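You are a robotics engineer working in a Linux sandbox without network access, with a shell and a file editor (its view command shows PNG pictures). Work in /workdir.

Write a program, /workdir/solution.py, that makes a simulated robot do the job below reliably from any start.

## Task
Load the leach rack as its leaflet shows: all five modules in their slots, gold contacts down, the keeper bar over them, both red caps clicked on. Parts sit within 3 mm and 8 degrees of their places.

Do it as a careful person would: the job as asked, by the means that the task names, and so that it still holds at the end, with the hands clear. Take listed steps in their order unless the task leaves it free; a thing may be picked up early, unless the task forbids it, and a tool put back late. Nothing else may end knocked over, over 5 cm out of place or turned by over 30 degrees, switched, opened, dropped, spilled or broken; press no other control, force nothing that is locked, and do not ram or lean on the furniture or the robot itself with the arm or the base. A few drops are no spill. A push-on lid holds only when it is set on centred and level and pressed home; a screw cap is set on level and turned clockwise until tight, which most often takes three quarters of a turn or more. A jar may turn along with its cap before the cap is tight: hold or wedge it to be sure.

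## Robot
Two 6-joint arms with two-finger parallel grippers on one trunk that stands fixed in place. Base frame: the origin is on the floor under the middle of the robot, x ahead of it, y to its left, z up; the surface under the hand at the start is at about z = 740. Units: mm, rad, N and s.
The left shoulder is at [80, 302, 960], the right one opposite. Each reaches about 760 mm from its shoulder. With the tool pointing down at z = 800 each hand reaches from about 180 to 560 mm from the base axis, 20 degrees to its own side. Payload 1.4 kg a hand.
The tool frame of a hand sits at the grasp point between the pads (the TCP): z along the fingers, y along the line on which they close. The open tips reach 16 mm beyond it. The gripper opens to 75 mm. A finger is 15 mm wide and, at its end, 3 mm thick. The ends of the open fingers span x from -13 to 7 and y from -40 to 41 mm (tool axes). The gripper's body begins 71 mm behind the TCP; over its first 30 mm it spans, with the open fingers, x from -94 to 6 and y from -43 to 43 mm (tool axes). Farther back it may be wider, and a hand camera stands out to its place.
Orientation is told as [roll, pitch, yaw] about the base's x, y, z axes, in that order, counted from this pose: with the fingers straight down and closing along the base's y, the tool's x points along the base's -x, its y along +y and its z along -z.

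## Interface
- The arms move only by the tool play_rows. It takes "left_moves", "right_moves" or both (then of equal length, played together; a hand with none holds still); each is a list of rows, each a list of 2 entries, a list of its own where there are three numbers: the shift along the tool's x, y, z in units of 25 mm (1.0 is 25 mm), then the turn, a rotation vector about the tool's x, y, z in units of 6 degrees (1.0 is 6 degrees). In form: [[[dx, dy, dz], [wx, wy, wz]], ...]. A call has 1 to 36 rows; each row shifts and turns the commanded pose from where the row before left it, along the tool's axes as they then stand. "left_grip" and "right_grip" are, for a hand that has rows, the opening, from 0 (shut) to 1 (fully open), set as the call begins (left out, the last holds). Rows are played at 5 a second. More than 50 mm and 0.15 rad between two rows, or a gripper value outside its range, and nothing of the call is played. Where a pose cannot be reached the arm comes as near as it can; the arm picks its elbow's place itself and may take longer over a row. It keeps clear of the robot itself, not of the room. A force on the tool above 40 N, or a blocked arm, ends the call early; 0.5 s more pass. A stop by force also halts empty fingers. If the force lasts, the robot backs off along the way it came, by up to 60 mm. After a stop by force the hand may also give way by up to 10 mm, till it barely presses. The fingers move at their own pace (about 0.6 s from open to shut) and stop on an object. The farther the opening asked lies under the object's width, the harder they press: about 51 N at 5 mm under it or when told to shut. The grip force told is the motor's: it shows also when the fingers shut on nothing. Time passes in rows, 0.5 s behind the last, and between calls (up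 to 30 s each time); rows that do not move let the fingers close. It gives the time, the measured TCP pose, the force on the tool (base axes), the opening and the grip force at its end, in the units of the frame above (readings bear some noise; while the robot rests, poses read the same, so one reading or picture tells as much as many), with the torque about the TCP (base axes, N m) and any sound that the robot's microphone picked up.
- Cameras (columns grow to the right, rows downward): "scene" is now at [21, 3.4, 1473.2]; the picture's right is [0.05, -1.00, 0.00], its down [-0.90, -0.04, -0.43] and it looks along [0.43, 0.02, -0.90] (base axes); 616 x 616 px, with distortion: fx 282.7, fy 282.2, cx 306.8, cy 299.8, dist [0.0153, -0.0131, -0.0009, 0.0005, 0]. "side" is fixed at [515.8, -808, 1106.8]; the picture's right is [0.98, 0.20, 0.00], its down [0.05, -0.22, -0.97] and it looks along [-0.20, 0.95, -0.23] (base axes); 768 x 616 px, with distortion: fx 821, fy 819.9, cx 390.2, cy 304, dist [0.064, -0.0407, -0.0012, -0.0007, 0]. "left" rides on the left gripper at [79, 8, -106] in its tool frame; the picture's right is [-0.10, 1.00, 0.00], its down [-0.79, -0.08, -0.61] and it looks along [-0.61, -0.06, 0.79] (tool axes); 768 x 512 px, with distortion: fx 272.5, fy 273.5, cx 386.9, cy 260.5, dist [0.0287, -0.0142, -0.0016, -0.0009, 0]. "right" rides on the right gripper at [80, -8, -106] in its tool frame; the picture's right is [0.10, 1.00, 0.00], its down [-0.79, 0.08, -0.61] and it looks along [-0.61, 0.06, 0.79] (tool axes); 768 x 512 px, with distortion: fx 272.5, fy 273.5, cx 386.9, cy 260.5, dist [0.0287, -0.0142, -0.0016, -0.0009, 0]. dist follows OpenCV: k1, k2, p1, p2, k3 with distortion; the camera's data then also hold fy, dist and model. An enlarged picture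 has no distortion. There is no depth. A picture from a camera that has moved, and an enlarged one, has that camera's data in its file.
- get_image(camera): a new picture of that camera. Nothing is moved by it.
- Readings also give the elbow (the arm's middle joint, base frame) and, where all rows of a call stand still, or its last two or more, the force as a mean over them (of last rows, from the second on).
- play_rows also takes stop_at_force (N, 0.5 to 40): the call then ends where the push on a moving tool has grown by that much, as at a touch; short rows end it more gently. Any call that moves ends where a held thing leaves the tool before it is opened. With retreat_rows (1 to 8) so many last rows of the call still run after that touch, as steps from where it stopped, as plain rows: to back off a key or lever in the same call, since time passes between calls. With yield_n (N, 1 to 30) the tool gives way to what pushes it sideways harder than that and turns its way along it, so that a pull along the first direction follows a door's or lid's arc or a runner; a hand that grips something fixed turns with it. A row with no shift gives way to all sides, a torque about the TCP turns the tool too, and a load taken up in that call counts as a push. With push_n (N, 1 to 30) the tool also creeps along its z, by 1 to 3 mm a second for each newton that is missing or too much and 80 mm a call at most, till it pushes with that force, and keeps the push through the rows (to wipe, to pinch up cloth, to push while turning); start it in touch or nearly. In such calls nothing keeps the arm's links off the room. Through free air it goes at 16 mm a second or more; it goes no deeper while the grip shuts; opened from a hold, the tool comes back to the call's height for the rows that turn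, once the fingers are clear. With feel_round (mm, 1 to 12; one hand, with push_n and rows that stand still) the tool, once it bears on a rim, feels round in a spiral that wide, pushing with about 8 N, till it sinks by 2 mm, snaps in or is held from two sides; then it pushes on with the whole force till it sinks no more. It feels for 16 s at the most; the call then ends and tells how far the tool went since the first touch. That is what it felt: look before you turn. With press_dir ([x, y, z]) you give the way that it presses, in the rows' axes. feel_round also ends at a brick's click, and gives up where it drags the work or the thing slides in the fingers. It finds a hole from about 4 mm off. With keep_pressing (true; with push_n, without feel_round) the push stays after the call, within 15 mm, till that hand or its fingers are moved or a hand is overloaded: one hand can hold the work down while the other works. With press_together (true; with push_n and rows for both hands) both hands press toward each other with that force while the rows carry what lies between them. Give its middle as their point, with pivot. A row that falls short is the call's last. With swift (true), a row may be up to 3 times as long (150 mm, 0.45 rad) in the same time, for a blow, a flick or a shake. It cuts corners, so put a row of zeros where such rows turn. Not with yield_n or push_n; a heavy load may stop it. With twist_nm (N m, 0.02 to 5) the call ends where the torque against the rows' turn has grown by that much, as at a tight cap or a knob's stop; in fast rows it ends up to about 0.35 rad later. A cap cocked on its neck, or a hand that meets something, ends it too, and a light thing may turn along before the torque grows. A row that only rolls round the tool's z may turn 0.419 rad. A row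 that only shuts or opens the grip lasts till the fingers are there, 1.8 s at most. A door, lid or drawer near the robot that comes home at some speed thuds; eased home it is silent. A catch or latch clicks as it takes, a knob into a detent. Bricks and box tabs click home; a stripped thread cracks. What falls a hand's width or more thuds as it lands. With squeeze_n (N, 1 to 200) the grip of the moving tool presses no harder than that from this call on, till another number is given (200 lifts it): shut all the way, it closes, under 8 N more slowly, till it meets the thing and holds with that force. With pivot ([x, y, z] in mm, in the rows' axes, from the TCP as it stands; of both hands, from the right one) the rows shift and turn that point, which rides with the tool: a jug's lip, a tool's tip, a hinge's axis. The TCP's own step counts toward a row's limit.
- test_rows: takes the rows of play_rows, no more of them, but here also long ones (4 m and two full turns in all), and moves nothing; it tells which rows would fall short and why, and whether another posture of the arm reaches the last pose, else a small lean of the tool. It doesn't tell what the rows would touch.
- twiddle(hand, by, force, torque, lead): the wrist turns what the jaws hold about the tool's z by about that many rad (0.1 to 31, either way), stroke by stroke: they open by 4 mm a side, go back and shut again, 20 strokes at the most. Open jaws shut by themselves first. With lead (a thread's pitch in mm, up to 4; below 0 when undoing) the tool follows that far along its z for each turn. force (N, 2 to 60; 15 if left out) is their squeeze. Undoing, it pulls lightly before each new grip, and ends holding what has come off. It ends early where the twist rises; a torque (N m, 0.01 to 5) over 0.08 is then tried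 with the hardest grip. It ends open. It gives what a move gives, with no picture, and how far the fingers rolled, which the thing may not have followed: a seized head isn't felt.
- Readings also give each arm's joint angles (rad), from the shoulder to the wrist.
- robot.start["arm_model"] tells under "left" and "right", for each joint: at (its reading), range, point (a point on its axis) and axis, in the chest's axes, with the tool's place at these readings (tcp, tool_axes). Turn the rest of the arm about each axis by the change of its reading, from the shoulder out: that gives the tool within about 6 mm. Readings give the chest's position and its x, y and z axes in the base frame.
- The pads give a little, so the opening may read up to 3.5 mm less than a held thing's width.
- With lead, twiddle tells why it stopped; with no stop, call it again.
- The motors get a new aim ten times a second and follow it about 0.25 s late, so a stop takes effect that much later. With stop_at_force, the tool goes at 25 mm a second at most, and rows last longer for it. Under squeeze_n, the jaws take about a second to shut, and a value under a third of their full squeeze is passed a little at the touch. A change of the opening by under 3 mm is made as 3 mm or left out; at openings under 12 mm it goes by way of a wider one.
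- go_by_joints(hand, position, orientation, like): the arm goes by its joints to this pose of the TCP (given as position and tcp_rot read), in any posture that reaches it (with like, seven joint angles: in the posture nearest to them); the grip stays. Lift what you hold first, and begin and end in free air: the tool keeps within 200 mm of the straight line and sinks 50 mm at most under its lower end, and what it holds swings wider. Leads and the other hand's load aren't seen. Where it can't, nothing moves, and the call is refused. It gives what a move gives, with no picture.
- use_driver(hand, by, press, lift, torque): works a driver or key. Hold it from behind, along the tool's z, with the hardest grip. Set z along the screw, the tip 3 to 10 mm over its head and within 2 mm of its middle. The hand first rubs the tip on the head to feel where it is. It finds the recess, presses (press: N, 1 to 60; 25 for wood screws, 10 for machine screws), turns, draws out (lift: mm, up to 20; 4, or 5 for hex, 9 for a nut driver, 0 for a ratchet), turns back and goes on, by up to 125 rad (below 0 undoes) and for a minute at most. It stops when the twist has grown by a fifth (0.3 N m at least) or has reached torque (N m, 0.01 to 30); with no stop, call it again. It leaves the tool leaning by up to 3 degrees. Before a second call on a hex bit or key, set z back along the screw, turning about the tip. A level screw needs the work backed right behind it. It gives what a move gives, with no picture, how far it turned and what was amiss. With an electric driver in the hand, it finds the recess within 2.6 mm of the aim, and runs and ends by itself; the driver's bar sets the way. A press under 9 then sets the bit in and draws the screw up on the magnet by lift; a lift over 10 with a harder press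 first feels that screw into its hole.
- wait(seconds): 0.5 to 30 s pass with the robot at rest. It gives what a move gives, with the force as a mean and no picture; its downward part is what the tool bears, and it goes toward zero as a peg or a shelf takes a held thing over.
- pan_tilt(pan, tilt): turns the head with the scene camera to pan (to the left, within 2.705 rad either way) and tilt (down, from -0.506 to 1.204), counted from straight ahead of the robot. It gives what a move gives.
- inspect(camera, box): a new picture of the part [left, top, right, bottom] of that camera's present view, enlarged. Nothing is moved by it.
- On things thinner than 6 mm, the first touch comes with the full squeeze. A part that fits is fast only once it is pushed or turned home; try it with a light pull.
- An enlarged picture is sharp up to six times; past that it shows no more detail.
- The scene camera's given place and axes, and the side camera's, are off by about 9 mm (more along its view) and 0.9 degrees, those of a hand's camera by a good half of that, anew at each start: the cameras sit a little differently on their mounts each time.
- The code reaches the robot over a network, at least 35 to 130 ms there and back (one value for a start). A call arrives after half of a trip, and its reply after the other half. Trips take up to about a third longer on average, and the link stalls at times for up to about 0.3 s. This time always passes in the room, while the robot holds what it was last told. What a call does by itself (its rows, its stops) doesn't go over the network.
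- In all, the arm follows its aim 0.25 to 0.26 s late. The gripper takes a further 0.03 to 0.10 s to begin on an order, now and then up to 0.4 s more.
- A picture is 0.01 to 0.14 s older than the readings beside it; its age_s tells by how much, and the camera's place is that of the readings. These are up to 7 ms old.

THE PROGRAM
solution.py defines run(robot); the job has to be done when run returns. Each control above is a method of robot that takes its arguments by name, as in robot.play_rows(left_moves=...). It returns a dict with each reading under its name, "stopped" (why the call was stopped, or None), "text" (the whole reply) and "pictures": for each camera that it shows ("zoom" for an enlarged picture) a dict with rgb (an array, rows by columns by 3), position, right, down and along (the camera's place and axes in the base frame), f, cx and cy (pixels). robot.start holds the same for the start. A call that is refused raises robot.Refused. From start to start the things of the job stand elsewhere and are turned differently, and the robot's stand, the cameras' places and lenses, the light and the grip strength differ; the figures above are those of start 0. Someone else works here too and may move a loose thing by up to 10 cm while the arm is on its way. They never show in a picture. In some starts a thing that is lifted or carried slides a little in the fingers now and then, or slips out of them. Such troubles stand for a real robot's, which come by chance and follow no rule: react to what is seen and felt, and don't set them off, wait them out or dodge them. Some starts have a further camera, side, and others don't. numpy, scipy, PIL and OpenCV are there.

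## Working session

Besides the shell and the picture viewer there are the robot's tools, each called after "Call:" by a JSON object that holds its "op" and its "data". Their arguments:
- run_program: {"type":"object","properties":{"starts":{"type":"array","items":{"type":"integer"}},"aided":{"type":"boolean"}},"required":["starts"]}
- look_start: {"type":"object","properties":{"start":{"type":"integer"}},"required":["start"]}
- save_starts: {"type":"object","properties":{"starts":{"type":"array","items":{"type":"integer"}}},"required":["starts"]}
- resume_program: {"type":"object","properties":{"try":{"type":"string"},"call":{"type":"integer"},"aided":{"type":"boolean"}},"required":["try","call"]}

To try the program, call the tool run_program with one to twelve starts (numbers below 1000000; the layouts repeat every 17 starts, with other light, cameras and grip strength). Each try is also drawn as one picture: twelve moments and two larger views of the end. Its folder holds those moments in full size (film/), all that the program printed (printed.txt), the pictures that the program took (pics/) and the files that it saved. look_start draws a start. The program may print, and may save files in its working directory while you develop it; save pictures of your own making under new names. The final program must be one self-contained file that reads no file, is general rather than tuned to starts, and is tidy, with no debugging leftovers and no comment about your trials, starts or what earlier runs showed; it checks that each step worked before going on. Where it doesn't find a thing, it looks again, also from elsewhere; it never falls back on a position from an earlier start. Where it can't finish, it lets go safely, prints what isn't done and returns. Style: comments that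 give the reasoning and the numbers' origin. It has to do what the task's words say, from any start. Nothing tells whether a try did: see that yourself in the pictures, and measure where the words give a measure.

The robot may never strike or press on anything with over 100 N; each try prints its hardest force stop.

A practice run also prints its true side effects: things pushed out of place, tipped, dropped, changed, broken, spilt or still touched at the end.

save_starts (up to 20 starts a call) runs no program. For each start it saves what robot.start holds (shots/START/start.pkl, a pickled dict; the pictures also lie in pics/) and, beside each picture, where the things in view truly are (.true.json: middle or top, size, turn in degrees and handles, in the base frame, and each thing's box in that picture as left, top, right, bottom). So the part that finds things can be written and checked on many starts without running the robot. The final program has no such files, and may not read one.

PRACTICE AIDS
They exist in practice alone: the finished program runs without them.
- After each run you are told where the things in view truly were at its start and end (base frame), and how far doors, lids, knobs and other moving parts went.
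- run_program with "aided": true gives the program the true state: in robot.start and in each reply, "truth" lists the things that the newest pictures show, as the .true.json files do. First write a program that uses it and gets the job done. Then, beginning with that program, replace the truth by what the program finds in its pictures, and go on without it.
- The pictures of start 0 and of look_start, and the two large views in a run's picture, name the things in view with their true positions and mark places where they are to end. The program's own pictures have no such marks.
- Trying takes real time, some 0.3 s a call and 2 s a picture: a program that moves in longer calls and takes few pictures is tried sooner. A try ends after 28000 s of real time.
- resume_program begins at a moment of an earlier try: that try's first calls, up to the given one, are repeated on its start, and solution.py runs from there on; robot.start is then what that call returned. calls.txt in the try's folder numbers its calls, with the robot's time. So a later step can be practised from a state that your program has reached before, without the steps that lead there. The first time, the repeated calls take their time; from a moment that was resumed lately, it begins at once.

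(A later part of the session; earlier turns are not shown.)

```bash
cd /workdir && cat src/d_job.py
```

```text
# ---------------------------------------------------------------- finding things

def blobs(shape, view, z):
    """Level poses at height z for each patch of the shape's tint that has about its length."""
    image = view.tinted(shape.tint)
    scale = view.scale(view.on_plane(view.size / 2, z))[0]
    poses = []
    for threshold, thinnest in shape.patches:
        mask = cv2.morphologyEx((image > threshold).astype(np.uint8), cv2.MORPH_CLOSE, disc(4 * scale))
        mask = cv2.morphologyEx(mask, cv2.MORPH_OPEN, disc(thinnest * scale))
        for contour in cv2.findContours(mask, cv2.RETR_LIST, cv2.CHAIN_APPROX_NONE)[0]:
            if len(contour) < shape.size[0] * scale:
                continue
            ground = view.on_plane(contour[:, 0], z + shape.corners[:, 2].mean())
            middle, (length, width), angle = cv2.minAreaRect(ground[:, :2].astype(np.float32))
            if width > length:
                length, width, angle = width, length, angle + 90
            # Seen at a slant, a thing's height adds to both its length and its width.
            extra = 1.3 * shape.size[2] + 6
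            if 0.7 * shape.size[0] < length < shape.size[0] + extra and width < shape.size[1] + extra:
                if all(np.hypot(*(pose[:2, 3] - middle)) > 3 for pose in poses):
                    poses.append(level([*middle, z], angle * DEG))
    return poses


def disc(width):
    return cv2.getStructuringElement(cv2.MORPH_ELLIPSE, (int(width) | 1,) * 2)


def settle(shape, pose, view, others, span, doubt):
    """Search within span mm of the pose, coarsely and then finely, and fit the best place."""
    start = pose
    while True:
        step = max(span / 8, 0.8)
        turn = step / shape.size[0] * 2
        turns = {} if shape.round else {"yaw": (min(4 * turn, 0.25), min(turn, 0.06))}
        start = search(shape, start, view, others, grid(x=(span, step), y=(span, step), **turns), step)
        if step < 1.6:
            return Fit(shape, pose, doubt, [view], others, start)
        span = 2.5 * step


def best_of(fits):
    return max(fits, key=lambda fit: sum(fit.share))


def has_its_colour(shape, pose, view, others):
    """Whether the thing's tint shows just inside its outline; chips and labels may hide most of it."""
    points = 0.85 * shape.outline(view, pose, others)[0] + 0.15 * shape.corners.mean(0)
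    return np.percentile(sample(view.tinted(shape.tint), view.pixels(apply(pose, points))), 75) > shape.patches[0][0]


def end_face(view, middle, axis):
    """Of a cap's end with this middle and axis: whether it has the dark hole, and how uneven it looks."""
    first = unit(np.cross(axis, view.eye - middle) + 1e-6)
    angles = np.arange(32)[:, None] * np.pi / 16
    ring = np.cos(angles) * first + np.sin(angles) * np.cross(axis, first)
    soft = cv2.GaussianBlur(view.rgb, (0, 0), 0.7)
    hole, face = (np.vstack([sample(soft, view.pixels(middle + radius * ring)) for radius in radii])
                  for radii in ([1.8], [4.4, 5.2, 6]))      # the hole's radius is 3 mm, the face's 7
    colour = np.median(face, 0)
    return np.median(hole[:, 0]) < 0.8 * colour[0], np.abs(face - colour).mean() / max(colour[0], 1)


def cap_fits(pose, view, others):
    """A cap near this pose, fitted as standing and as lying on its side."""
    doubt = spread([4, 4, 1.5], [0.5, 0.5, 20])
    return (Fit(CAP, pose, doubt, [view], others),
            best_of(Fit(CAP_ON_SIDE, pose @ level([0, 0, 0], turn * DEG), doubt, [view], others)
                    for turn in range(-90, 90, 30)))


def cap_attitude(pose, view, others):
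    """How a cap lies, from a close view: its shape, its pose, and the share of its outline found.

    Seen along its axis from half above, a lying cap has a standing one's outline. But its ends are
    smooth, to about 2 %, while its fluted side is uneven by 5 % and more.
    """
    standing, lying = cap_fits(pose, view, others)
    hole_up, top = end_face(view, apply(standing.pose, 2 * CAP_MIDDLE), Z)
    middle, axis = apply(lying.pose, CAP_MIDDLE), lying.pose[:3, 0]
    facing = unit(view.eye - middle) @ axis
    hole, end = end_face(view, middle + 8 * np.sign(facing) * axis, axis)
    end_seen = abs(facing) > 0.4
    say('     attitude', np.round([standing.share[0], top, hole_up, lying.share[0], end, hole, facing], 2))
    if standing.share[0] - 6 * top > lying.share[0] - 6 * min(end, 0.1) + 0.3 * (hole and end_seen):
        return CAP_HOLE_UP if hole_up else CAP, standing.pose, standing.share[0]
    flipped = end_seen and hole == (facing > 0)
    return CAP_ON_SIDE, lying.pose @ level([0, 0, 0], np.pi * flipped), lying.share[0]


# ---------------------------------------------------------------- the job

# The leaflet's steps in their order, as poses in the rack's frame. Within a step the far seat,
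# which is the hardest to reach, gets the first choice of the parts.
SEATS = ([(LONG, level([x, 0, 0], 90 * DEG)) for x in LONG_SLOTS[::-1]]
         + [(SHORT, level([x, 0, 0], 90 * DEG)) for x in SHORT_SLOTS[::-1]]
         + [(BAR, level([0, 0, SHOULDER_Z], 0))]
         + [(CAP, level([side * POST_X, 0, SHOULDER_Z + 8], 0)) for side in (1, -1)])
MODULES = len(LONG_SLOTS + SHORT_SLOTS)

# How each thing is handled: the width gripped, the opening to let it go, how far it sinks from
# first touch, and its grips, the best first. A grip is the height of the fingertips over the
# thing's origin, their distance from its middle, and the opening with which they come down.
Handling = collections.namedtuple("Handling", "width free sink grips")
HANDLING = {LONG: Handling(3, 13, SOCKET_Z, [(16, 0, 28), (16, 20, 28), (16, 40, 28), (16, 0, 15)]),
            SHORT: Handling(3, 13, SOCKET_Z, [(16, 0, 28), (16, 12, 28), (16, 0, 15)]),
            BAR: Handling(12, 28, PIN_TIP_Z - SHOULDER_Z, [(12, 0, 38), (12, 12, 38), (17, 0, 26)]),
            CAP: Handling(15.6, 28, PIN_TIP_Z - SHOULDER_Z - 8,
                          [(5, 0, 36), (5, 0, 27), (9.5, 0, 36), (9.5, 0, 27)]),
            CAP_ON_SIDE: Handling(15.6, 32, 0, [(3.5, 0, 36), (3.5, 0, 27)]),
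            CAP_HOLE_UP: Handling(15.6, 32, 0, [(3.5, 0, 36), (3.5, 0, 27)]),
            RACK: Handling(12, 36, 0, [(18, POST_X, 36), (22, POST_X, 28)])}
# At -12 degrees a push on the fingertips hardly loads the wrist. Past -50 the hand camera, and
# past 35 the fingers' backs, come down to the height of the fingertips.
LEANS = (-12, -22, -32, 0, 15, -42, -50, 35)
TIP = np.array([0.5, 0, 15.5])      # the middle of the fingers' ends in the tool frame
Plan = collections.namedtuple("Plan", "cost arm pose seat grasp opening")
NO_PLAN = Plan(np.inf, *[None] * 5)
STANDING = spread([4, 4, 0.01], [0.01, 0.01, 2])    # the doubt about a rack that can only have slid


def grasp_of(tip, lean, offset):
    """The tool in a part's frame, its camera toward -x, with the lowest corner of the fingers at height tip."""
    turn = pointing_down(0, lean)
    return frame(np.array([-offset, 0, tip + 6.5 * abs(np.sin(lean))]) - turn @ TIP, turn)


def turned(shape, pose):
    """The poses in which the part looks the same."""
    return [pose @ level([0, 0, 0], 2 * np.pi * k / shape.ways) for k in range(shape.ways)]


def between_pads(held):
    """The held pose after the pads have laid the part's y axis along their own."""
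    across = held[:3, 1] * np.sign(held[1, 1])
    turn = rot(np.cross(across, Y)) @ held[:3, :3]
    middle = apply(held, Z * 15) * [1, 0, 1]
    return frame(middle - turn @ Z * 15, turn)


def ends_off(shape, place, pose):
    """How far the two ends of a part at this pose lie from those of its place, in the place's axes."""
    ends = np.outer([-1, 1], X) * (0 if shape.round else shape.size[0] / 2)
    return apply(inverse(place) @ pose, ends) - ends


def holds(arm, shape):
    """Whether the shut fingers have the part between them; the pads give by about 1 mm."""
    return HANDLING[shape].width / 2 - 0.5 < arm.opening < HANDLING[shape].width + 2


def cheapest(plans):
    return min(plans, key=lambda plan: plan.cost, default=NO_PLAN)


class Job:
    def __init__(self, robot):
        link = Link(robot)
        self.sounds = link.sounds
        self.arms = [Arm(link, side) for side in ("left", "right")]
        self.head = Head(link)
        self.rack = self.board = None
        self.loose = []         # (shape, pose) of the parts that lie about
        self.seated = []        # (shape, pose in the rack's frame)
        self.holders = []       # (shape, pose) of the blocks in which the modules stood
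        self.failed = []        # tool poses of grips that came to nothing
        self.drawn = 0          # how far the rack has been drawn toward the robot

    # ------------------------------------------------------------ getting to know the place

    @property
    def travel_height(self):
        """A module hangs 33 mm under the TCP, and the bar's handle stands 59 mm over the plate."""
        return (PLATE_Z if self.rack is None else self.rack[2, 3]) + 108

    def park(self, arm):
        """Beside the board and well over the things there, out of the scene camera's way."""
        goal = frame([290, arm.sign * 440, 960], pointing_down(arm.sign * 20 * DEG, 0))
        if np.linalg.norm(arm.pose[:3, 3] - goal[:3, 3]) > 30:
            arm.follow(arm.crossing(arm.angles(goal), self.travel_height + 20))
        arm.get_in_step()

    def search_rack(self, middle, doubt):
        """The rack's pose by the scene camera, from pictures round this point."""
        for x, y in itertools.product((0, -130, 130), (0, 200, -200)):
            view = self.head.picture(square(middle + [x, y, 0], 220))
            for pose in blobs(RACK, view, middle[2]):
                close = self.head.picture(square(pose[:3, 3], 110))
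                fit = best_of(settle(RACK, way, close, self.surroundings(way)[1:1 + len(self.seated)], 10, doubt)
                              for way in (pose, pose @ level([0, 0, 0], 90 * DEG)))
                if fit.share[0] > 0.7:
                    return max(turned(RACK, fit.pose), key=lambda pose: pose[0, 0])
        raise Trouble("the rack is not to be seen")

    def viewpoint(self, arm, point, yaws, leans, distance):
        """The first of these tool poses in reach from which the hand camera has a free view of the point."""
        for yaw, lean in itertools.product(yaws, leans):
            turn = pointing_down(arm.sign * yaw * DEG, lean * DEG)
            # The view is free from the picture's top down to the fingertips, 33 degrees off the tool's z.
            goal = frame(point - turn @ (arm.mount[:3, 3] + distance * (rot(-Y * 19 * DEG) @ Z)), turn)
            goal[2, 3] = max(goal[2, 3], self.rack[2, 3] + 90)
            if self.strain(arm, goal, FULL_OPENING, []) < np.inf:
                return goal
        return None

    def calibrate(self, ahead):
        """Find the joints' offsets, the cameras' true poses and the rack's, from looks at the rack."""
        for arm in self.arms:
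            self.park(arm)
        self.head.error = np.eye(4)
        self.head.turn_to(ahead)
        by_head = self.search_rack(ahead, spread(15, 2))
        # The scene camera errs most along its view, so the table's height is the better guess there.
        spot = self.head.lens.on_plane(self.head.lens.pixels(by_head[:3, 3]), PLATE_Z)[0]
        self.rack = guess = level(spot, yaw_of(by_head))
        sights = []
        for arm in self.arms:
            self.sight_rack(arm, guess, sights)
            self.park(arm)

        def misfit(x):
            moved = nudged(self.head.lens.pose, x) @ inverse(self.head.lens.pose) @ by_head
            return np.r_[gap(self.rack, moved) / spread([0.2, 0.2, 0.7], [0.3, 0.3, 0.1]),
                         x / spread([10, 10, 20], 1)]

        self.head.error = nudged(np.eye(4), least_squares(misfit, np.zeros(6)).x)
        view = self.head.picture(square(self.rack[:3, 3], 105))
        fit = settle(RACK, self.rack, view, [], 10, STANDING)
        if fit.share[0] < 0.6 or np.hypot(*gap(self.rack, fit.pose)[:2]) > 3:
            raise Trouble("the rack was moved while the hand cameras measured it")
        board = self.rack @ frame(-Z * 8)
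        view = self.head.picture(square(board[:3, 3], 330))
        doubt = spread([50, 50, 0.1], [0.01, 0.01, 10])
        self.board = best_of(settle(BOARD, board @ frame([x, y, 0]), view, [], 24, doubt)
                             for x, y in itertools.product((-40, 0, 40), repeat=2)).pose

    def sight_rack(self, arm, guess, sights):
        """Look at the rack from postures like those of the work, and adjust after each look."""
        views, before = [], len(sights)
        for yaw, leans, distance in ((0, (-5, -20, -35), 270), (-45, (0, -15, -30, -40), 240),
                                     (-90, (-10, -25, -40), 230), (-75, (-35, -45), 200),
                                     (-20, (-35, -45), 200), (30, (-15, -30, -40), 230)):
            goal = self.viewpoint(arm, self.rack[:3, 3], [yaw], leans, distance)
            if goal is None:
                continue
            arm.approach(goal, height=self.travel_height + 20, opening=FULL_OPENING)
            view = arm.picture()
            views.append(view)
            if len(views) == 1:
                arm.mount = find_mount(arm.side, views)
                view.pose = arm.pose @ arm.mount
            for rise in (0, -20, 20):
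                fit = settle(RACK, shifted(self.rack, Z * rise), view, [], 45, spread(20, 5))
                fit = Fit(RACK, fit.pose, spread(20, 5), [view], reaches=(6, 3, 3, 1.5, 0.8, 0.8))
                if fit.share[0] > 0.8:
                    sights.append((arm, arm.motors, inverse(view.pose) @ fit.pose))
                    self.adjust(guess, sights)
                    break
        if len(sights) - before < 2:
            raise Trouble(f"the {arm.side} hand's camera does not make out the rack")
        arm.mount = find_mount(arm.side, views)
        self.adjust(guess, sights)

    def adjust(self, guess, sights):
        """Set the joints' offsets and the rack's pose so that all sights of it agree."""
        middles = {arm: arm.angles(frame([400, arm.sign * 150, 820], pointing_down(0, 0))) for arm in self.arms}

        def unpack(x):
            return dict(zip(self.arms, (x[:6], x[6:12]))), level(guess[:3, 3] + x[12:15], yaw_of(guess) + x[15])

        def misfit(x):
            offsets, rack = unpack(x)
            off = [gap(rack, arm.chain.pose(q + offsets[arm]) @ arm.mount @ seen) for arm, q, seen in sights]
            # The offsets may turn the tool by degrees, but they shift it by some millimetres only.
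            shifts = [gap(arm.chain.pose(q), arm.chain.pose(q + offsets[arm]))[:3] for arm, q in middles.items()]
            return np.r_[np.ravel(off / spread(0.7, 0.2)), np.ravel(shifts) / 5,
                         x[:12] / 0.06, x[12:] / [15, 15, 10, 0.02]]

        offsets, self.rack = unpack(least_squares(misfit, np.zeros(16), x_scale="jac").x)
        for arm in self.arms:
< truncated lines 283-438 >
...ught."""
        arm, pose, views = plan.arm, plan.pose, []
        say(shape.name, arm.side, round(plan.cost, 2), pose[:3, 3].round(), 'lean', round(np.arcsin(plan.grasp[0, 2]) / DEG), plan.grasp[:3, 3].round(1), plan.opening, 'yaws', round(yaw_of(plan.pose) / DEG), round(yaw_of(plan.seat) / DEG), shape.ways)
        self.loose = [pair for pair in self.loose if np.linalg.norm((pair[1] - pose)[:3, 3]) > 1]
        others = [thing for thing in self.surroundings() if thing[0] is not RACK or shape is not RACK]
        self.failed.append(pose @ plan.grasp)
        doubt = {BAR: spread([4, 6, 4], 5), CAP_ON_SIDE: spread([4, 6, 1.5], [0.5, 0.5, 15])}.get(
            shape, spread([4, 6, 1.5], [1, 0.3, 4]))
        for rise in (60, 0, 0, 0, 0, 0):
            arm.approach(shifted(pose @ plan.grasp, Z * rise), 30 if rise else 38,
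                         self.travel_height if rise else None, plan.opening)
            views[1:] = [arm.picture(np.vstack([square(corner, 15) for corner in apply(pose, shape.corners)]))]
            alone = settle(shape, pose, views[-1], others, 12 if rise else 5, doubt)
            # The first look and the latest lie apart, so together they tell the distance.
            fit = Fit(shape, plan.pose, doubt, views, others, alone.pose)
            if rise and shape.name == CAP.name:     # lower down, the hand's shadow lies on it
                kind, place, share = cap_attitude(fit.pose, views[0], others)
                if share > 0.6 and (kind is not shape or not kind.round and place[:3, 0] @ pose[:3, 0] < 0.9):
                    say('   lies otherwise', kind.ways, kind is CAP, place[:3, 3].round(), round(yaw_of(place) / DEG))
                    self.failed.pop()
                    self.loose.append((kind, place))
                    return None
            pose = fit.pose
            off = gap(pose @ frame(plan.grasp[:3, 3]), arm.pose @ frame(rotation=plan.grasp[:3, :3].T))
            say('   take', len(_Rec.log), rise, dg(off), np.round(alone.share + fit.share, 2), dg(gap(plan.pose, pose)))
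            if max(alone.share[0], fit.share[-1]) < 0.3:
                raise Trouble(f"the {shape.name} is not where it was")
            if not rise and np.all(np.abs(off[:3]) < [2.5, 2, 1.5]):
                break
        arm.grip(0)
        if not holds(arm, shape):
            arm.grip(plan.opening)
            raise Trouble(f"the fingers missed the {shape.name}")
        self.failed.pop()
        return inverse(arm.pose) @ pose

    def release(self, arm, shape):
        """Take the push off, open the fingers and draw them straight up."""
        arm.wanted = arm.motors
        arm.play([arm.wanted - arm.lags()] * 2)
        arm.grip(HANDLING[shape].free)
        arm.slide(Z * 40)

    def set_down(self, arm, shape, goal):
        """Let go of the held part with the tool at the goal; if it lands on something, try again first."""
        try:
            for _ in range(3):
                arm.approach(shifted(goal, Z * 15), height=self.travel_height)
                arm.slide(-Z * 15, step=5)
                if arm.pose[2, 3] < goal[2, 3] + 7:
                    break
        finally:
            self.release(arm, shape)

    def measure(self, arm, shape, held):
        """The rack's pose in this arm's reckoning, the part's in the tool frame, and whether both cameras saw it."""
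        if not holds(arm, shape):
            raise Trouble(f"the {shape.name} has slipped out of the fingers")
        part = arm.pose @ between_pads(held)
        near = arm.picture(np.vstack([apply(self.rack, RACK.corners), apply(part, shape.corners)]))
        far = self.head.picture(square(self.rack[:3, 3] + Z * 30, 105))
        far.hiding = near.hiding
        hidden = self.surroundings()[1:] + [(shape, part)]
        by_hand = settle(RACK, self.rack, near, hidden, 6, spread([4, 4, 1.5], [0.5, 0.5, 2]))
        by_head = settle(RACK, self.rack, far, hidden, 6, STANDING)
        if by_hand.share[0] < 0.5:
            raise Trouble("the rack is not where it was")
        if by_head.share[0] > 0.7:      # the arm may hide the rack from the scene camera
            self.rack = by_head.pose
        rack = by_hand.pose
        far.pose = rack @ inverse(self.rack) @ far.pose
        hidden = self.surroundings(rack)
        # The pads fix the part sideways; in their plane it may have slid or turned. The hand camera
        # sees a module edge on, so there the scene camera leads the search. It tells the distance of a
        # cap poorly, so that is sought only up and down, the way its weight and the pin push it.
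        doubt = spread([0.8, 0.3, 2] if shape is CAP else [3, 0.3, 2], [0.4, 2, 0.4])
        fit = Fit(shape, part, doubt, [near, far], hidden)
        for step, enough in ((1, 1.8), (2.5, 1.0)):
            if sum(fit.share) < enough:
                spans = {} if shape is CAP else {"x": (10 * step, step), "pitch": (8 * step * DEG, 2 * step * DEG)}
                steps = grid(z=(8 * step, step), **spans)
                start = search(shape, part, far if shape in HOLDERS else near, hidden, steps, step)
                slid = Fit(shape, start, doubt, [near, far], hidden)
                if sum(slid.share) > sum(fit.share) + 0.15:
                    fit = slid
                    say('     slid', step)
        say('   measure', len(_Rec.log), np.round(by_hand.share + by_head.share, 2), dg(gap(self.rack, rack)), np.round(fit.share, 2), dg(gap(part, fit.pose)))
        return rack, inverse(arm.pose) @ fit.pose, min(fit.share) > 0.5

    def lower(self, shape, plan, held):
        """Bring the held part over its seat, by sight, and let it down into it.

        The arm comes to rest a good millimetre off, anew each time, and a seat takes about as much.
        """
        arm, sink, rack, snaps = plan.arm, HANDLING[shape].sink, self.rack, self.sounds["snap"]
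        known = held        # what one camera alone tells is not built upon, lest its errors add up
        for attempt in range(30):
            rise = sink + (4 if attempt else 20)
            hover = shifted(plan.seat, Z * rise)
            arm.approach(rack @ hover @ inverse(held), height=None if attempt else self.travel_height)
            rack, held, sure = self.measure(arm, shape, known)
            known = held if sure else known
            off = ends_off(shape, rack @ hover, arm.pose @ held)
            say('  hover', off.ravel().round(1))
            if not attempt or np.any(np.abs(off) > np.array([1, 0.9, 3]) + min(0.06 * attempt, 0.7)):
                continue
            arm.slide(-Z * (rise + 2), step=7)
            if self.sounds["snap"] > snaps:
                return
            rack, held, _ = self.measure(arm, shape, known)
            off = ends_off(shape, rack @ plan.seat, arm.pose @ held)
            say('  down', dg(gap(rack @ plan.seat, arm.pose @ held)), arm.reply[arm.side + '_contact_force'])
            # A part that has missed stays up by its whole sink, at one end at least, or goes down beside.
            if np.all(np.abs(off) < [5, 2.5, 6]) and (shape is not CAP or self.click(arm, snaps)):
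                return
        raise Trouble(f"the {shape.name} does not go into its place")

    def click(self, arm, snaps):
        """Press the held cap down by steps till it snaps, and tell if it did; more could pry it off again."""
        for force in (7, 10, 13, 16, 20):
            if self.sounds["snap"] > snaps:
                break
            arm.press(force)
            say('  press', force, arm.reply[arm.side + '_contact_force'], self.sounds["snap"])
        return self.sounds["snap"] > snaps

    def load(self, shape, plan):
        """Take a loose part to its seat."""
        arm = plan.arm
        held = self.take(shape, plan)
        if held is None:
            return
        origin = arm.pose
        if shape is CAP and np.linalg.norm((self.rack @ plan.seat - plan.pose)[:3, 3]) < 4:
            try:
                self.click(arm, self.sounds["snap"])      # it sits on its post already
            finally:
                self.release(arm, shape)
            return
        for tries_left in (2, 1, 0):
            try:
                self.lower(shape, plan, held)
                break
            except Trouble as trouble:
                say('TROUBLE in lower', len(_Rec.log), trouble)
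                if not holds(arm, shape):
                    raise
                if not tries_left:
                    self.failed.append(origin)
                    self.set_down(arm, shape, origin)
                    raise
                self.take_stock()
        self.release(arm, shape)

    def move_cap(self):
        """Turn a fallen cap a quarter toward standing; if it can't be turned or seated from there, bring it nearer."""
        shape, pose = next(pair for pair in self.loose if pair[0].name == CAP.name)
        things = self.surroundings(without=pose)
        spots = [self.board @ frame([x, y, 0]) for x in (-90, -30, 30) for y in range(-210, 211, 60)]
        spots = [spot for spot in spots if all(clearance(CAP, spot, *thing) > 25 for thing in things)]
        spots.sort(key=lambda spot: np.linalg.norm(spot[:2, 3] - [360, np.sign(pose[1, 3]) * 150]))
        seats = [inverse(self.rack) @ spot @ level([0, 0, 0], yaw * DEG)
                 for spot in spots[:2] for yaw in range(0, 360, 45)]
        # The leans allow 70 degrees. It then stands on its rim, and falls the rest when let go.
        tipped = frame(Z * 9.5, rot(-Y * 70 * DEG)) @ frame(-CAP_MIDDLE)
        plan = cheapest(self.plan(shape, pose, seat @ tipped, self.rack) for seat in seats if shape is not CAP)
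        if plan.arm is None:
            def with_turning(plan):
                turning = self.plan(shape, self.rack @ plan.seat, plan.seat @ tipped, self.rack)
                return plan._replace(cost=plan.cost + min(turning.cost, 99))

            plans = (self.plan(shape, pose, seat, self.rack) for seat in seats[::8 if shape.round else 1])
            plan = cheapest(with_turning(plan) for plan in plans if plan.arm)
        if plan.arm is None:
            raise Trouble("a cap lies out of reach")
        held = self.take(shape, plan)
        if held is not None:
            self.set_down(plan.arm, shape, self.rack @ plan.seat @ inverse(held))

    def place_rack(self, seats, choices):
        """Draw the rack nearer by its post, or slide it back, as little from its place as these seats allow."""
        def moved(drawn):
            return shifted(self.rack, X * (self.drawn - drawn))

        def hardest(drawn):
            if drawn != self.drawn and any(clearance(RACK, moved(way), *thing) < 3
                                           for way in np.linspace(self.drawn, drawn, 4)[1:]
                                           for thing in self.loose + self.holders):
                return np.inf
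            return max(min(self.choose(shape, seat, moved(drawn)).cost, 99) for shape, seat in seats)

        costs = {}
        for drawn in choices:
            costs[drawn] = hardest(drawn)
            if costs[drawn] < 3.4:      # about the cost of a 40 degree lean with the elbow still well bent
                break
        drawn = min(costs, key=costs.get)
        say('place_rack', costs)
        if abs(drawn - self.drawn) < 6 or costs[drawn] == np.inf:
            return
        things = self.surroundings()
        plan = cheapest(Plan(cost + self.strain(arm, self.rack @ grasp, opening, things)
                             + self.strain(arm, moved(drawn) @ grasp, opening, []),
                             arm, self.rack, np.eye(4), grasp, opening)
                        for cost, arm, grasp, opening in self.grips(RACK))
        if plan.cost == np.inf:
            raise Trouble("the rack's post is out of reach")
        arm = plan.arm
        self.take(RACK, plan)
        start, shift = arm.pose[:3, 3], X * (self.drawn - drawn)
        try:
            # The soft joints give by 10 to 30 mm before the rack follows, so the rest is asked for again.
            for _ in range(4):
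                rest = (start + shift - arm.pose[:3, 3]) * [1, 1, 0]
                if np.linalg.norm(rest) < 3:
                    break
                arm.slide(rest, step=6)
        finally:
            shift = (arm.pose[:3, 3] - start) * [1, 1, 0]
            self.rack, self.drawn = shifted(self.rack, shift), self.drawn - shift[0]
            self.release(arm, RACK)
        self.take_stock()
        say('rack now', self.rack[:3, 3], yaw_of(self.rack) / DEG, self.drawn)

    # ------------------------------------------------------------ the whole

    def next_step(self):
        """Do what the first empty seat needs."""
        done = len(self.seated)
        shape, seat = SEATS[done]
        if not self.knows([shape]):
            self.survey([kind for kind, _ in SEATS[done:]])
        if not self.knows([shape]):
            raise Trouble(f"no {shape.name} is to be seen")
        if done == 0:
            self.place_rack([SEATS[0], SEATS[len(LONG_SLOTS)]], (0, 35, 60, 75))
        elif done == MODULES and self.drawn > 41:
            # Bar and caps are within reach at 35 mm, which leaves the rack inside the 5 cm allowed.
            self.place_rack([SEATS[MODULES]], (35,))
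        plan = self.choose(shape, seat, self.rack)
        if plan.arm:
            self.load(shape, plan)
        elif shape is CAP:
            self.move_cap()
        else:
            raise Trouble(f"no {shape.name} is within reach")

    def work(self):
        for tries_left, y in zip((3, 2, 1, 0), (0, 0, 300, -300)):
            try:
                self.calibrate(np.array([470, y, PLATE_Z]))
                break
            except Trouble as trouble:
                print('TROUBLE', len(_Rec.log), trouble) # dev
                if not tries_left:
                    raise
        say(self.rack[:3, 3], round(yaw_of(self.rack) / DEG, 1), [a.offsets.round(3) for a in self.arms])
        setbacks = 0
        for _ in range(4 * len(SEATS)):
            try:
                self.take_stock()
                if len(self.seated) == len(SEATS):
                    return
                self.next_step()
            except Trouble as trouble:
                print('TROUBLE', len(_Rec.log), trouble) # dev
                setbacks, self.loose = setbacks + 1, []
                if setbacks > 8:
                    raise
        raise Trouble("the steps do not get on")


def run(robot):
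    job = Job(robot)
    try:
        job.work()
        print("The rack is loaded: five modules, the keeper bar and both caps.")
    except (Trouble, robot.Refused) as trouble:
        missing = collections.Counter(shape.name for shape, _ in SEATS[len(job.seated):])
        print(f"Not finished: {trouble}. Not in place:", ", ".join(f"{n} x {name}" for name, n in missing.items()))
        for arm in job.arms:
            with contextlib.suppress(Trouble, robot.Refused):
                job.park(arm)
```

```bash
cd /workdir && sed -n 280,442p src/d_job.py
```

```text
        offsets, self.rack = unpack(least_squares(misfit, np.zeros(16), x_scale="jac").x)
        for arm in self.arms:
            arm.offsets = offsets[arm]

    def floor(self, point):
        """The height of what a thing at this place would stand on."""
        for shape, pose in ((RACK, self.rack), (BOARD, self.board)):
            if np.all(np.abs(apply(inverse(pose), point)[:2]) < shape.size[:2] / 2):
                return pose[2, 3]
        return self.board[2, 3] - 8

    def surroundings(self, rack=None, without=None):
        """All that is known to stand about, as (shape, pose): first the rack, then what it holds."""
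        rack = self.rack if rack is None else rack
        things = [(RACK, rack)] + [(shape, rack @ seat) for shape, seat in self.seated]
        return things + [(shape, pose) for shape, pose in self.loose if pose is not without] + self.holders

    def spot_parts(self, view):
        """Add the loose parts that this view shows to those known."""
        fixed = self.surroundings()[:1 + len(self.seated)]
        for shape in (BAR, CAP, LONG, SHORT):
            found = []
            for pose in blobs(shape, view, self.board[2, 3]):
                floor = self.floor(pose[:3, 3])
                if shape in HOLDERS and floor >= self.rack[2, 3]:
                    continue        # a module that stands on the rack is a seated one
                pose[:3, 3] = view.on_plane(view.pixels(pose[:3, 3]), floor)[0]
                others = fixed + ([(HOLDERS[shape], pose)] if shape in HOLDERS else [])
                tilt = 5 if shape is BAR else 0.5       # the bar may hang over the board's edge
                fit = settle(shape, pose, view, others, 8, spread([8, 8, 0.7], [tilt, tilt, 8]))
                # How a cap lies is told from near by; here any attitude will do.
                share = (best_of(cap_fits(fit.pose, view, others)) if shape is CAP else fit).share[0]
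                whole = view.inside(view.pixels(apply(fit.pose, shape.corners))).all()
                # The leaflet stands behind the board, and its drawings match up to 3/4 of an outline.
                behind = apply(inverse(self.board), pose[:3, 3])[0] > BOARD.size[0] / 2
                if whole and share > (0.82 if behind or shape is CAP else 0.55):
                    found.append((share, fit.pose))
            for _, pose in sorted(found, key=lambda pair: -pair[0]):
                if all(clearance(shape, pose, kind, place) > 0 and np.linalg.norm((place - pose)[:3, 3]) > 14
                       for kind, place in self.loose + fixed[1:]):
                    self.loose.append((shape, pose))
                    if shape in HOLDERS and all(np.hypot(*gap(pose, known)[:2]) > 20 for _, known in self.holders):
                        self.holders.append((HOLDERS[shape], pose))

    def views_of_table(self):
        """Pictures of the board, then of the table round it, then the same places from the hands."""
        near = [(0, -180), (0, 180), (0, 0)]
        far = list(itertools.product((-110, 110), (-90, 90, -270, 270)))
        for x, y in near + far:
            yield self.head.picture(square(apply(self.board, [x, y, 0]), 150))
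        for x, y in sorted(far, key=lambda tile: (tile[1] > 0, tile[0], tile[1])):
            arm, other = self.arms if y > 0 else self.arms[::-1]
            point = apply(self.board, [x, y, 0])
            goal = self.viewpoint(arm, point, (0, -45, -90), (-5, -20, -35), 260)
            if goal is not None:
                self.park(other)
                arm.approach(goal, height=self.travel_height + 20, opening=FULL_OPENING)
                yield arm.picture()

    def survey(self, wanted):
        """Look over the whole board, and go on looking while fewer parts are known than wanted lists."""
        self.loose = []
        for number, view in enumerate(self.views_of_table()):
            self.spot_parts(view)
            if number >= 2 and self.knows(wanted):
                break
        say('survey', number, [(shape.name, pose[:3, 3].round()) for shape, pose in self.loose])
        for arm in self.arms:
            self.park(arm)

    def knows(self, wanted):
        have = collections.Counter(shape.name for shape, _ in self.loose)
        return not collections.Counter(shape.name for shape in wanted) - have

    def take_stock(self):
        """With the hands out of the way, see where the rack stands and how many seats are filled."""
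        for arm in self.arms:
            self.park(arm)
        view = self.head.picture(square(self.rack[:3, 3] + Z * 20, 105))
        fit = settle(RACK, self.rack, view, self.surroundings()[1:], 10, STANDING)
        if fit.share[0] > 0.6:
            self.rack = fit.pose
        else:       # someone has given it a new place
            self.rack, self.drawn = self.search_rack(self.rack[:3, 3], STANDING * 3), 0
            view = self.head.picture(square(self.rack[:3, 3] + Z * 20, 105))
        expected = SEATS[:len(self.seated) + 1]
        self.seated = []
        for number, (shape, seat) in enumerate(expected):
            others = [(RACK, self.rack)] + [(kind, self.rack @ at) for kind, at in expected if at is not seat]
            doubt = {CAP: spread([0.3, 0.3, 3], 0.5), BAR: spread([0.7, 0.7, 3], 0.5)}.get(
                shape, spread([3, 0.5, 3], [1, 3, 0.5]))
            fit = Fit(shape, self.rack @ seat, doubt, [view], others)
            rise = ends_off(shape, self.rack @ seat, fit.pose)[:, 2].max()
            if seat is expected[-1][1]: say('  check', len(_Rec.log), shape.name, rise.round(1), np.round(fit.share, 2))
            if fit.share[0] < 0.4 or not has_its_colour(shape, fit.pose, view, others):
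                break
            # A cap that has not clicked stands 1.8 mm high; the picture alone must be sure of less.
            unheard = shape is CAP and self.sounds["snap"] - self.sounds["pop"] < number - MODULES
            if rise > (0.7 if unheard else 5 if shape is BAR else 3):
                self.loose = [(shape, fit.pose)] + [pair for pair in self.loose if pair[0].name != shape.name]
                break
            self.seated.append((shape, seat))

    # ------------------------------------------------------------ choosing hand and grip

    def strain(self, arm, goal, opening, things):
        """How hard a tool pose is on reach, joint limits and elbow room; infinite where it won't do."""
        q, error = arm.chain.solve(shifted(goal, Z * 45), arm.chain.zero)
        margin = np.minimum(q - arm.chain.low, arm.chain.high - q)
        if error > 0.1 or margin.min() < 0.12:
            return np.inf
        hand = gripper(opening)
        room = min([clearance(hand, goal, STAND, np.eye(4)) - 12]
                   + [clearance(hand, goal, shape, pose) for shape, pose in things
                      if np.linalg.norm(pose[:3, 3] - goal[:3, 3]) < 130 + shape.size[:2].max() / 2])
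        if room < 1:
            return np.inf
        outside = self.board is not None and clearance(hand, goal, MARGINS, self.board) < 0
        return (0.5 / margin[2]) ** 2 + (0.15 / np.delete(margin, 2).min()) ** 2 + (3 / room) ** 2 + 5 * outside

    def grips(self, shape):
        """All ways to grip the thing, as (cost, arm, grasp, opening)."""
        sides = (0, 90, 180, 270) if shape is CAP_ON_SIDE else (0,)
        for (rank, (tip, offset, opening)), lean, side, arm in itertools.product(
                enumerate(HANDLING[shape].grips), LEANS, sides, self.arms):
            grasp = level([0, 0, 0], side * DEG) @ grasp_of(tip, lean * DEG, offset)
            yield ((lean + 12) / 22) ** 2 + 0.3 * rank, arm, grasp, opening

    def plan(self, shape, pose, seat, rack):
        """The easiest way to take the part from its pose to a seat, given in the frame of a rack standing there."""
        ground = [(BOARD, self.board), (TABLE, self.board)]
        at_start = self.surroundings(without=pose) + ground
        at_seat = self.surroundings(rack, without=pose) + ground

        def doubts(goal):
            """A grip like one that has failed is tried again only when others have, too."""
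            return 2 * sum(np.all(np.abs(gap(goal, other)) < spread(15, 6)) for other in self.failed)

        best = NO_PLAN
        for cost, arm, grasp, opening in self.grips(shape):
            if cost > best.cost:
                continue
            taking, start = min(((self.strain(arm, way @ grasp, opening, at_start) + doubts(way @ grasp), way)
                                 for way in turned(shape, pose)), key=lambda pair: pair[0])
            if cost + taking < best.cost:
                putting, end = min(((self.strain(arm, rack @ way @ grasp, HANDLING[shape].free, at_seat), way)
                                    for way in turned(shape, seat)), key=lambda pair: pair[0])
                best = cheapest([best, Plan(cost + taking + putting, arm, start, end, grasp, opening)])
        return best

    def choose(self, shape, seat, rack):
        """The easiest plan for any of the loose parts that belong in this seat."""
        return cheapest(self.plan(shape, pose, seat, rack) for kind, pose in self.loose if kind is shape)

    # ------------------------------------------------------------ taking and seating a part

    def take(self, shape, plan):
        """Grip the part and give its pose in the tool frame; None for a cap that lies otherwise than thought."""
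        arm, pose, views = plan.arm, plan.pose, []
        say(shape.name, arm.side, round(plan.cost, 2), pose[:3, 3].round(), 'lean', round(np.arcsin(plan.grasp[0, 2]) / DEG), plan.grasp[:3, 3].round(1), plan.opening, 'yaws', round(yaw_of(plan.pose) / DEG), round(yaw_of(plan.seat) / DEG), shape.ways)
        self.loose = [pair for pair in self.loose if np.linalg.norm((pair[1] - pose)[:3, 3]) > 1]
        others = [thing for thing in self.surroundings() if thing[0] is not RACK or shape is not RACK]
```

```bash
cd /workdir && cat src/a_base.py src/c_arm.py src/z_dev.py
```

```text
import collections
import contextlib
import functools
import itertools
import re

import cv2
import numpy as np
from scipy.optimize import least_squares
from scipy.spatial import ConvexHull
from scipy.spatial.transform import Rotation

DEG = np.pi / 180
X, Y, Z = np.eye(3)


class Trouble(Exception):
    """A step that cannot be finished; the text says what is amiss."""


# ---------------------------------------------------------------- poses (4 x 4, mm)

def rot(vector):
    return cv2.Rodrigues(np.asarray(vector, float))[0]


def rotvec(matrix):
    return Rotation.from_matrix(matrix).as_rotvec()


def frame(position=(0, 0, 0), rotation=None):
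    pose = np.eye(4)
    pose[:3, 3] = position
    if rotation is not None:
        pose[:3, :3] = rotation
    return pose


def level(position, yaw):
    return frame(position, rot(Z * yaw))


def inverse(pose):
    return frame(-pose[:3, :3].T @ pose[:3, 3], pose[:3, :3].T)


def apply(pose, points):
    return np.asarray(points, float) @ pose[:3, :3].T + pose[:3, 3]


def shifted(pose, shift):
    return frame(shift) @ pose


def nudged(pose, step):
    """The pose after a shift step[:3] and a turn step[3:] in its own axes."""
    return pose @ frame(step[:3], rot(step[3:]))


def gap(a, b):
    """The step that takes pose a to pose b."""
    step = inverse(a) @ b
    return np.r_[step[:3, 3], rotvec(step[:3, :3])]


def yaw_of(pose):
    return np.arctan2(pose[1, 0], pose[0, 0])


def unit(vectors):
    return vectors / np.linalg.norm(vectors, axis=-1, keepdims=True)


def pointing_down(yaw, lean):
    """Tool axes; a lean below zero tips the wrist toward the hand camera's side."""
    return rot(Z * yaw) @ np.diag([-1.0, 1.0, -1.0]) @ rot(Y * lean)


# ---------------------------------------------------------------- arms

JOINTS = [0, 1, 3, 4, 5, 6]     # the third of the seven listed joints is a dummy


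class Chain:
    """Kinematics of one arm, from the start's arm_model."""

    def __init__(self, model, chest):
        self.zero = np.array(model["at"])[JOINTS]
        self.low, self.high = np.array(model["range"])[JOINTS].T
        self.low[2] = 0.2       # keeps the elbow from straightening, where the arm's aim is ill defined
        self.points = apply(chest, np.array(model["point"])[JOINTS])
        self.axes = unit(np.array(model["axis"])[JOINTS]) @ chest[:3, :3].T
        self.tool = chest @ frame(model["tcp"], Rotation.from_matrix(np.array(model["tool_axes"]).T).as_matrix())

    def links(self, q):
        """The tool's pose, and a point on each joint's axis with that axis."""
        pose, points, axes = np.eye(4), [], []
        for point, axis, angle in zip(self.points, self.axes, q - self.zero):
            points.append(pose[:3, :3] @ point + pose[:3, 3])
            axes.append(pose[:3, :3] @ axis)
            turn = rot(axis * angle)
            pose = pose @ frame(point - turn @ point, turn)
        return pose @ self.tool, np.array(points), np.array(axes)

    def pose(self, q):
        return self.links(q)[0]

    def jacobian(self, q):
        pose, points, axes = self.links(q)
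        return pose, np.vstack([np.cross(axes, pose[:3, 3] - points).T, axes.T])

    def solve(self, goal, q):
        """Joint angles for that pose by damped steps from q, and the error left in mm."""
        weight = np.array([1, 1, 1, 200, 200, 200.0])
        for _ in range(40):
            pose, jacobian = self.jacobian(q)
            error = np.r_[goal[:3, 3] - pose[:3, 3], rotvec(goal[:3, :3] @ pose[:3, :3].T)] * weight
            left = np.linalg.norm(error)
            if left < 0.005:
                break
            jacobian *= weight[:, None]
            step = np.linalg.solve(jacobian.T @ jacobian + np.eye(6) * (1 + 5 * left), jacobian.T @ error)
            q = np.clip(q + step * min(1, 0.4 / np.abs(step).max()), self.low, self.high)
        return q, left


# A joint comes to rest this far short of its aim (rad), on the side that it came from.
FRICTION_LAG = np.array([0.005, 0.018, 0.009, 0.009, 0.009, 0.007])
STIFFNESS = np.array([80, 80, 80, 10, 10, 10.0])    # N m per rad, from the joints' give under a push
ROW_MM, ROW_RAD = 40.0, 0.13    # under the limits of a row, 50 mm and 0.15 rad


class Link:
    """The robot's controls, with a count of the sounds heard and the sides whose commanded pose is uncertain."""

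    def __init__(self, robot):
        self.robot = robot
        self.sounds, self.out_of_step = collections.Counter(), set()

    def call(self, control, **arguments):
        reply = getattr(self.robot, control)(**arguments)
        for line in reply.get("text", "").splitlines():
            if line.startswith("heard"):
                self.sounds.update(re.findall(r"\w+", line))
        return reply

    def picture(self, camera, box=None):
        if box is None:
            return self.call("get_image", camera=camera)["pictures"][camera]
        return self.call("inspect", camera=camera, box=box)["pictures"]["zoom"]


class Arm:
    """One arm. Poses are true ones: the motors' angles plus offsets found with the hand camera."""

    def __init__(self, link, side):
        self.link, self.side = link, side
        self.sign = 1 if side == "left" else -1
        start = link.robot.start
        chest = frame(start["chest position"], Rotation.from_matrix(np.array(start["chest axes"]).T).as_matrix())
        self.chain = Chain(start["arm_model"][side], chest)
        self.offsets = np.zeros(6)
        self.mount = MOUNTS[side]
        self.lens = View(start["pictures"][side], self.mount)
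        self.lag = {1: FRICTION_LAG.copy(), -1: -FRICTION_LAG}      # by the side a joint comes from
        self.take_reading(start)
        self.wanted, self.aim, self.sides = self.motors, self.motors, np.ones(6)
        self.command = self.chain.pose(self.aim)

    def take_reading(self, reply):
        self.reply = reply
        turn = Rotation.from_euler("xyz", reply[self.side + "_tcp_rot"]).as_matrix() @ pointing_down(0, 0)
        read = frame(reply[self.side + "_position"], turn)
        self.motors = self.chain.solve(read, np.array(reply[self.side + "_joint angles"])[JOINTS])[0]
        self.opening = reply[self.side + "_grip_width"]

    @property
    def pose(self):
        return self.chain.pose(self.motors + self.offsets)

    @property
    def hand(self):
        return gripper(round(self.opening)), self.pose

    def angles(self, goal):
        """Motor angles that truly put the tool there."""
        q, error = self.chain.solve(goal, self.chain.zero)
        if error > 3:
            q, error = self.chain.solve(goal, self.motors + self.offsets)
        if error > 3:
            raise Trouble(f"the {self.side} arm does not reach {goal[:3, 3].round()}")
        return q - self.offsets

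    def play(self, aims, opening=None, **options):
        """Play rows through these motor angles; long legs are cut into rows of allowed length."""
        rows = []
        for aim in aims:
            count = 1
            while True:
                poses = [self.command] + [self.chain.pose(q) for q in np.linspace(self.aim, aim, count + 1)[1:]]
                steps = np.array([gap(a, b) for a, b in zip(poses, poses[1:])])
                excess = max(np.linalg.norm(steps[:, :3], axis=1).max() / ROW_MM,
                             np.linalg.norm(steps[:, 3:], axis=1).max() / ROW_RAD)
                if excess <= 1:
                    break
                count = int(count * excess) + 1
            rows += [[list(step[:3] / 25), list(step[3:] / (6 * DEG))] for step in steps]
            self.aim, self.command = np.array(aim), poses[-1]
        if opening is not None:
            options[self.side + "_grip"] = opening / FULL_OPENING
        for first in range(0, len(rows), 36):
            self.take_reading(self.link.call("play_rows", **{self.side + "_moves": rows[first:first + 36]}, **options))
            if self.reply["stopped"]:
                self.wanted = self.aim = self.motors
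                self.command = self.chain.pose(self.aim)
                self.link.out_of_step.update(("left", "right"))
                return False
        return True

    def get_in_step(self):
        """Rows are steps from the commanded pose, which a stop leaves uncertain in both arms; this sets it anew."""
        if self.side in self.link.out_of_step:
            turn = Rotation.from_matrix(self.command[:3, :3] @ pointing_down(0, 0).T)
            try:
                self.take_reading(self.link.call(
                    "go_by_joints", hand=self.side, position=list(self.command[:3, 3]),
                    orientation=list(turn.as_euler("xyz")), like=list(np.insert(self.aim, 2, 0))))
            except self.link.robot.Refused:
                return      # the learnt lags take up the few millimetres that are left
            if not self.reply["stopped"]:
                self.link.out_of_step.remove(self.side)

    def follow(self, path, opening=None, **options):
        """Go through these motor angles, aiming beyond each by the lag that friction will cause."""
        aims, last = [], self.wanted
        for q in path:
            sides = np.where(np.abs(q - last) > 0.002, np.sign(last - q), self.sides)
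            if (sides != self.sides).any():
                self.sides = sides
                aims.append(last - self.lags())
            aims.append(q - self.lags())
            last = q
        self.wanted = last
        if not self.play(aims + aims[-1:], opening, **options):
            raise Trouble(f"the {self.side} arm was stopped: {self.reply['stopped']}")

    def lags(self):
        return np.where(self.sides > 0, self.lag[1], self.lag[-1])

    def grip(self, opening, **options):
        self.play([self.aim], opening, **options)

    def line(self, start, shift, count):
        """Motor angles along a straight shift from the angles start, in count legs."""
        pose, path = self.chain.pose(start + self.offsets), [start + self.offsets]
        for part in np.arange(1, count + 1) / count:
            path.append(self.chain.solve(shifted(pose, shift * part), path[-1])[0])
        return [q - self.offsets for q in path[1:]]

    def slide(self, shift, step=12.0, **options):
        self.follow(self.line(self.wanted, shift, int(np.linalg.norm(shift) / step) + 1), **options)

    def crossing(self, end, height):
        """Motor angles for the way up to that height, across, and down to the angles end."""
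        def raised(q):
            rise = height - self.chain.pose(q + self.offsets)[2, 3]
            return [q] + (self.line(q, Z * rise, int(rise / 20) + 1) if rise > 1 else [])

        up, down = raised(self.wanted), raised(end)
        count = int(np.abs(down[-1] - up[-1]).max() / 0.1) + 2
        across = [raised(q)[-1] for q in np.linspace(up[-1], down[-1], count)[1:-1]]
        return up[1:] + across + down[::-1]

    def approach(self, goal, run_up=30.0, height=None, opening=None):
        """Come down on the goal so that every joint arrives on the move and from a known side."""
        end = self.angles(goal)
        lead = self.line(end, Z * run_up, 1)[0] - end
        # Joints that a plain descent hardly turns get a run of their own, early in the descent.
        extra = np.where(lead < -0.002, -1, 1) * np.maximum(FRICTION_LAG + 0.016 - np.abs(lead), 0)
        top = end + lead + extra
        height = height or self.chain.pose(top + self.offsets)[2, 3]
        self.follow(self.crossing(top, height)
                    + [end + lead * 2 / 3 + extra / 2, end + lead / 3 + extra / 6, end], opening)
        for side in (1, -1):
            self.lag[side] += np.where(self.sides == side, 0.3 * np.clip(self.motors - end, -0.01, 0.01), 0)

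    def press(self, force):
        """Aim so far beyond the present pose that the joints' springs push straight down with this force."""
        jacobian = self.chain.jacobian(self.wanted + self.offsets)[1]
        give = -force * jacobian[2] / 1000 / STIFFNESS
        if not self.play([self.wanted - self.lags() + give] * 2):
            raise Trouble(f"the {self.side} arm was stopped: {self.reply['stopped']}")

    def picture(self, points=None):
        """A view from the hand camera, enlarged round these points if any are given."""
        box = None if points is None else zoom_box(self.lens, self.pose @ self.mount, points, 3)
        picture = self.link.picture(self.side, box)
        return View(picture, self.pose @ self.mount, [self.hand])


def zoom_box(lens, pose, points, most):
    """A box round the points with the picture's proportions, enlarging so many times at the most."""
    pixels = np.clip(lens.pixels(points, pose), 0, lens.size)
    low, high = pixels.min(0), pixels.max(0)
    size = lens.size * np.clip(((high - low) / lens.size).max(), 1 / most, 1)
    corner = np.clip((low + high - size) / 2, 0, lens.size - size)
    return [int(v) for v in np.r_[corner, corner + size]]


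class Head:
    """The scene camera, turned once toward the work and then left still."""

    def __init__(self, link):
        self.link = link
        self.error = np.eye(4)

    def turn_to(self, point):
        toward = point - np.array(self.link.robot.start["pictures"]["scene"]["position"])
        tilt = np.arctan2(-toward[2], np.hypot(*toward[:2]))
        self.link.call("pan_tilt", pan=float(np.arctan2(toward[1], toward[0])), tilt=float(min(tilt, 1.2)))
        picture = self.link.picture("scene")
        self.lens = View(picture, given_pose(picture))

    def picture(self, points):
        picture = self.link.picture("scene", zoom_box(self.lens, self.lens.pose @ self.error, points, 6))
        return View(picture, given_pose(picture) @ self.error)


def square(middle, half):
    return np.asarray(middle) + np.array([[1, 1, 0], [1, -1, 0], [-1, 1, 0], [-1, -1, 0]]) * half


# ---- dev logging
import pickle as _pk, traceback as _tb
np.set_printoptions(suppress=True, precision=3, linewidth=170)
NOTES = []
LIMIT = globals().get('LIMIT', [1300])
SAID = []
def say(*a): SAID.append(' '.join(map(str, a)))
_print = print
def print(*a): say(*a); _print(*a)
def dg(v): return '[' + ' '.join('%.1f' % a for a in np.r_[v[:3], v[3:] / DEG]) + ']'
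def note(tag, **kw):
    if 'view' in kw: kw['pose'] = kw.pop('view').pose; kw['pic'] = list(_Rec.log[-1][2]['pictures'].values())[0]
    NOTES.append(dict(tag=tag, call=len(_Rec.log), **kw))
class _Rec:
    log = []
    def __init__(s, r): s._r = r; s.start = r.start; s.Refused = r.Refused; s.truth = r.start.get('truth')
    def __getattr__(s, n):
        f = getattr(s._r, n)
        def g(**kw):
            if len(_Rec.log) >= LIMIT[0]: raise SystemError('call limit')
            r = f(**kw); _Rec.log.append((n, kw, dict(r)))
            if len(_Rec.log) > 650: _Rec.log[-1][2].pop('pictures', None)
            if r.get('truth'): s.truth = r['truth']
            if r.get('stopped'): print('  [stopped]', len(_Rec.log), n, r['stopped'])
            for l in r.get('text', '').splitlines():
                if l.startswith('heard'): (say if 'snap' in l else print)('  [%d %s]' % (len(_Rec.log), l))
            return r
        return g
_fit = Fit.__init__
def _logged(self, shape, prior, prior_doubt, views, others=(), start=None, **kw):
    _fit(self, shape, prior, prior_doubt, views, others, start, **kw)
    NOTES.append(dict(tag='fit', call=len(_Rec.log), shape=shape.name, prior=prior, start=start, prior_doubt=prior_doubt, pose=self.pose, share=self.share, doubt=self.doubt,
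                      views=[(v.call, v.pose.copy()) for v in views], points=[shape.outline(v, self.pose, others)[0] for v in views]))
Fit.__init__ = _logged
_ap = Arm.approach
def _approach(self, goal, *a, **kw):
    lag = {k: v.copy() for k, v in self.lag.items()}
    _ap(self, goal, *a, **kw)
    NOTES.append(dict(tag='approach', call=len(_Rec.log), side=self.side, end=self.wanted.copy(), aim=self.aim.copy(), motors=self.motors.copy(), sides=self.sides.copy(), lag=lag, offsets=self.offsets.copy(),
                      J=self.chain.jacobian(self.wanted + self.offsets)[1], lead=self.line(self.wanted, Z * 30, 1)[0] - self.wanted))
Arm.approach = _approach
_view = View.__init__
def _v(self, *a): _view(self, *a); self.call = len(_Rec.log)
View.__init__ = _v
np.set_printoptions(legacy='1.25')
_run = run
def run(robot):
    try: _run(_Rec(robot))
    except Exception: print(_tb.format_exc()[-330:])
    open('said.txt', 'w').write('\n'.join(SAID) + '\n')
    _pk.dump(dict(start=robot.start, calls=_Rec.log, notes=NOTES), open('log.pkl', 'wb'))
```

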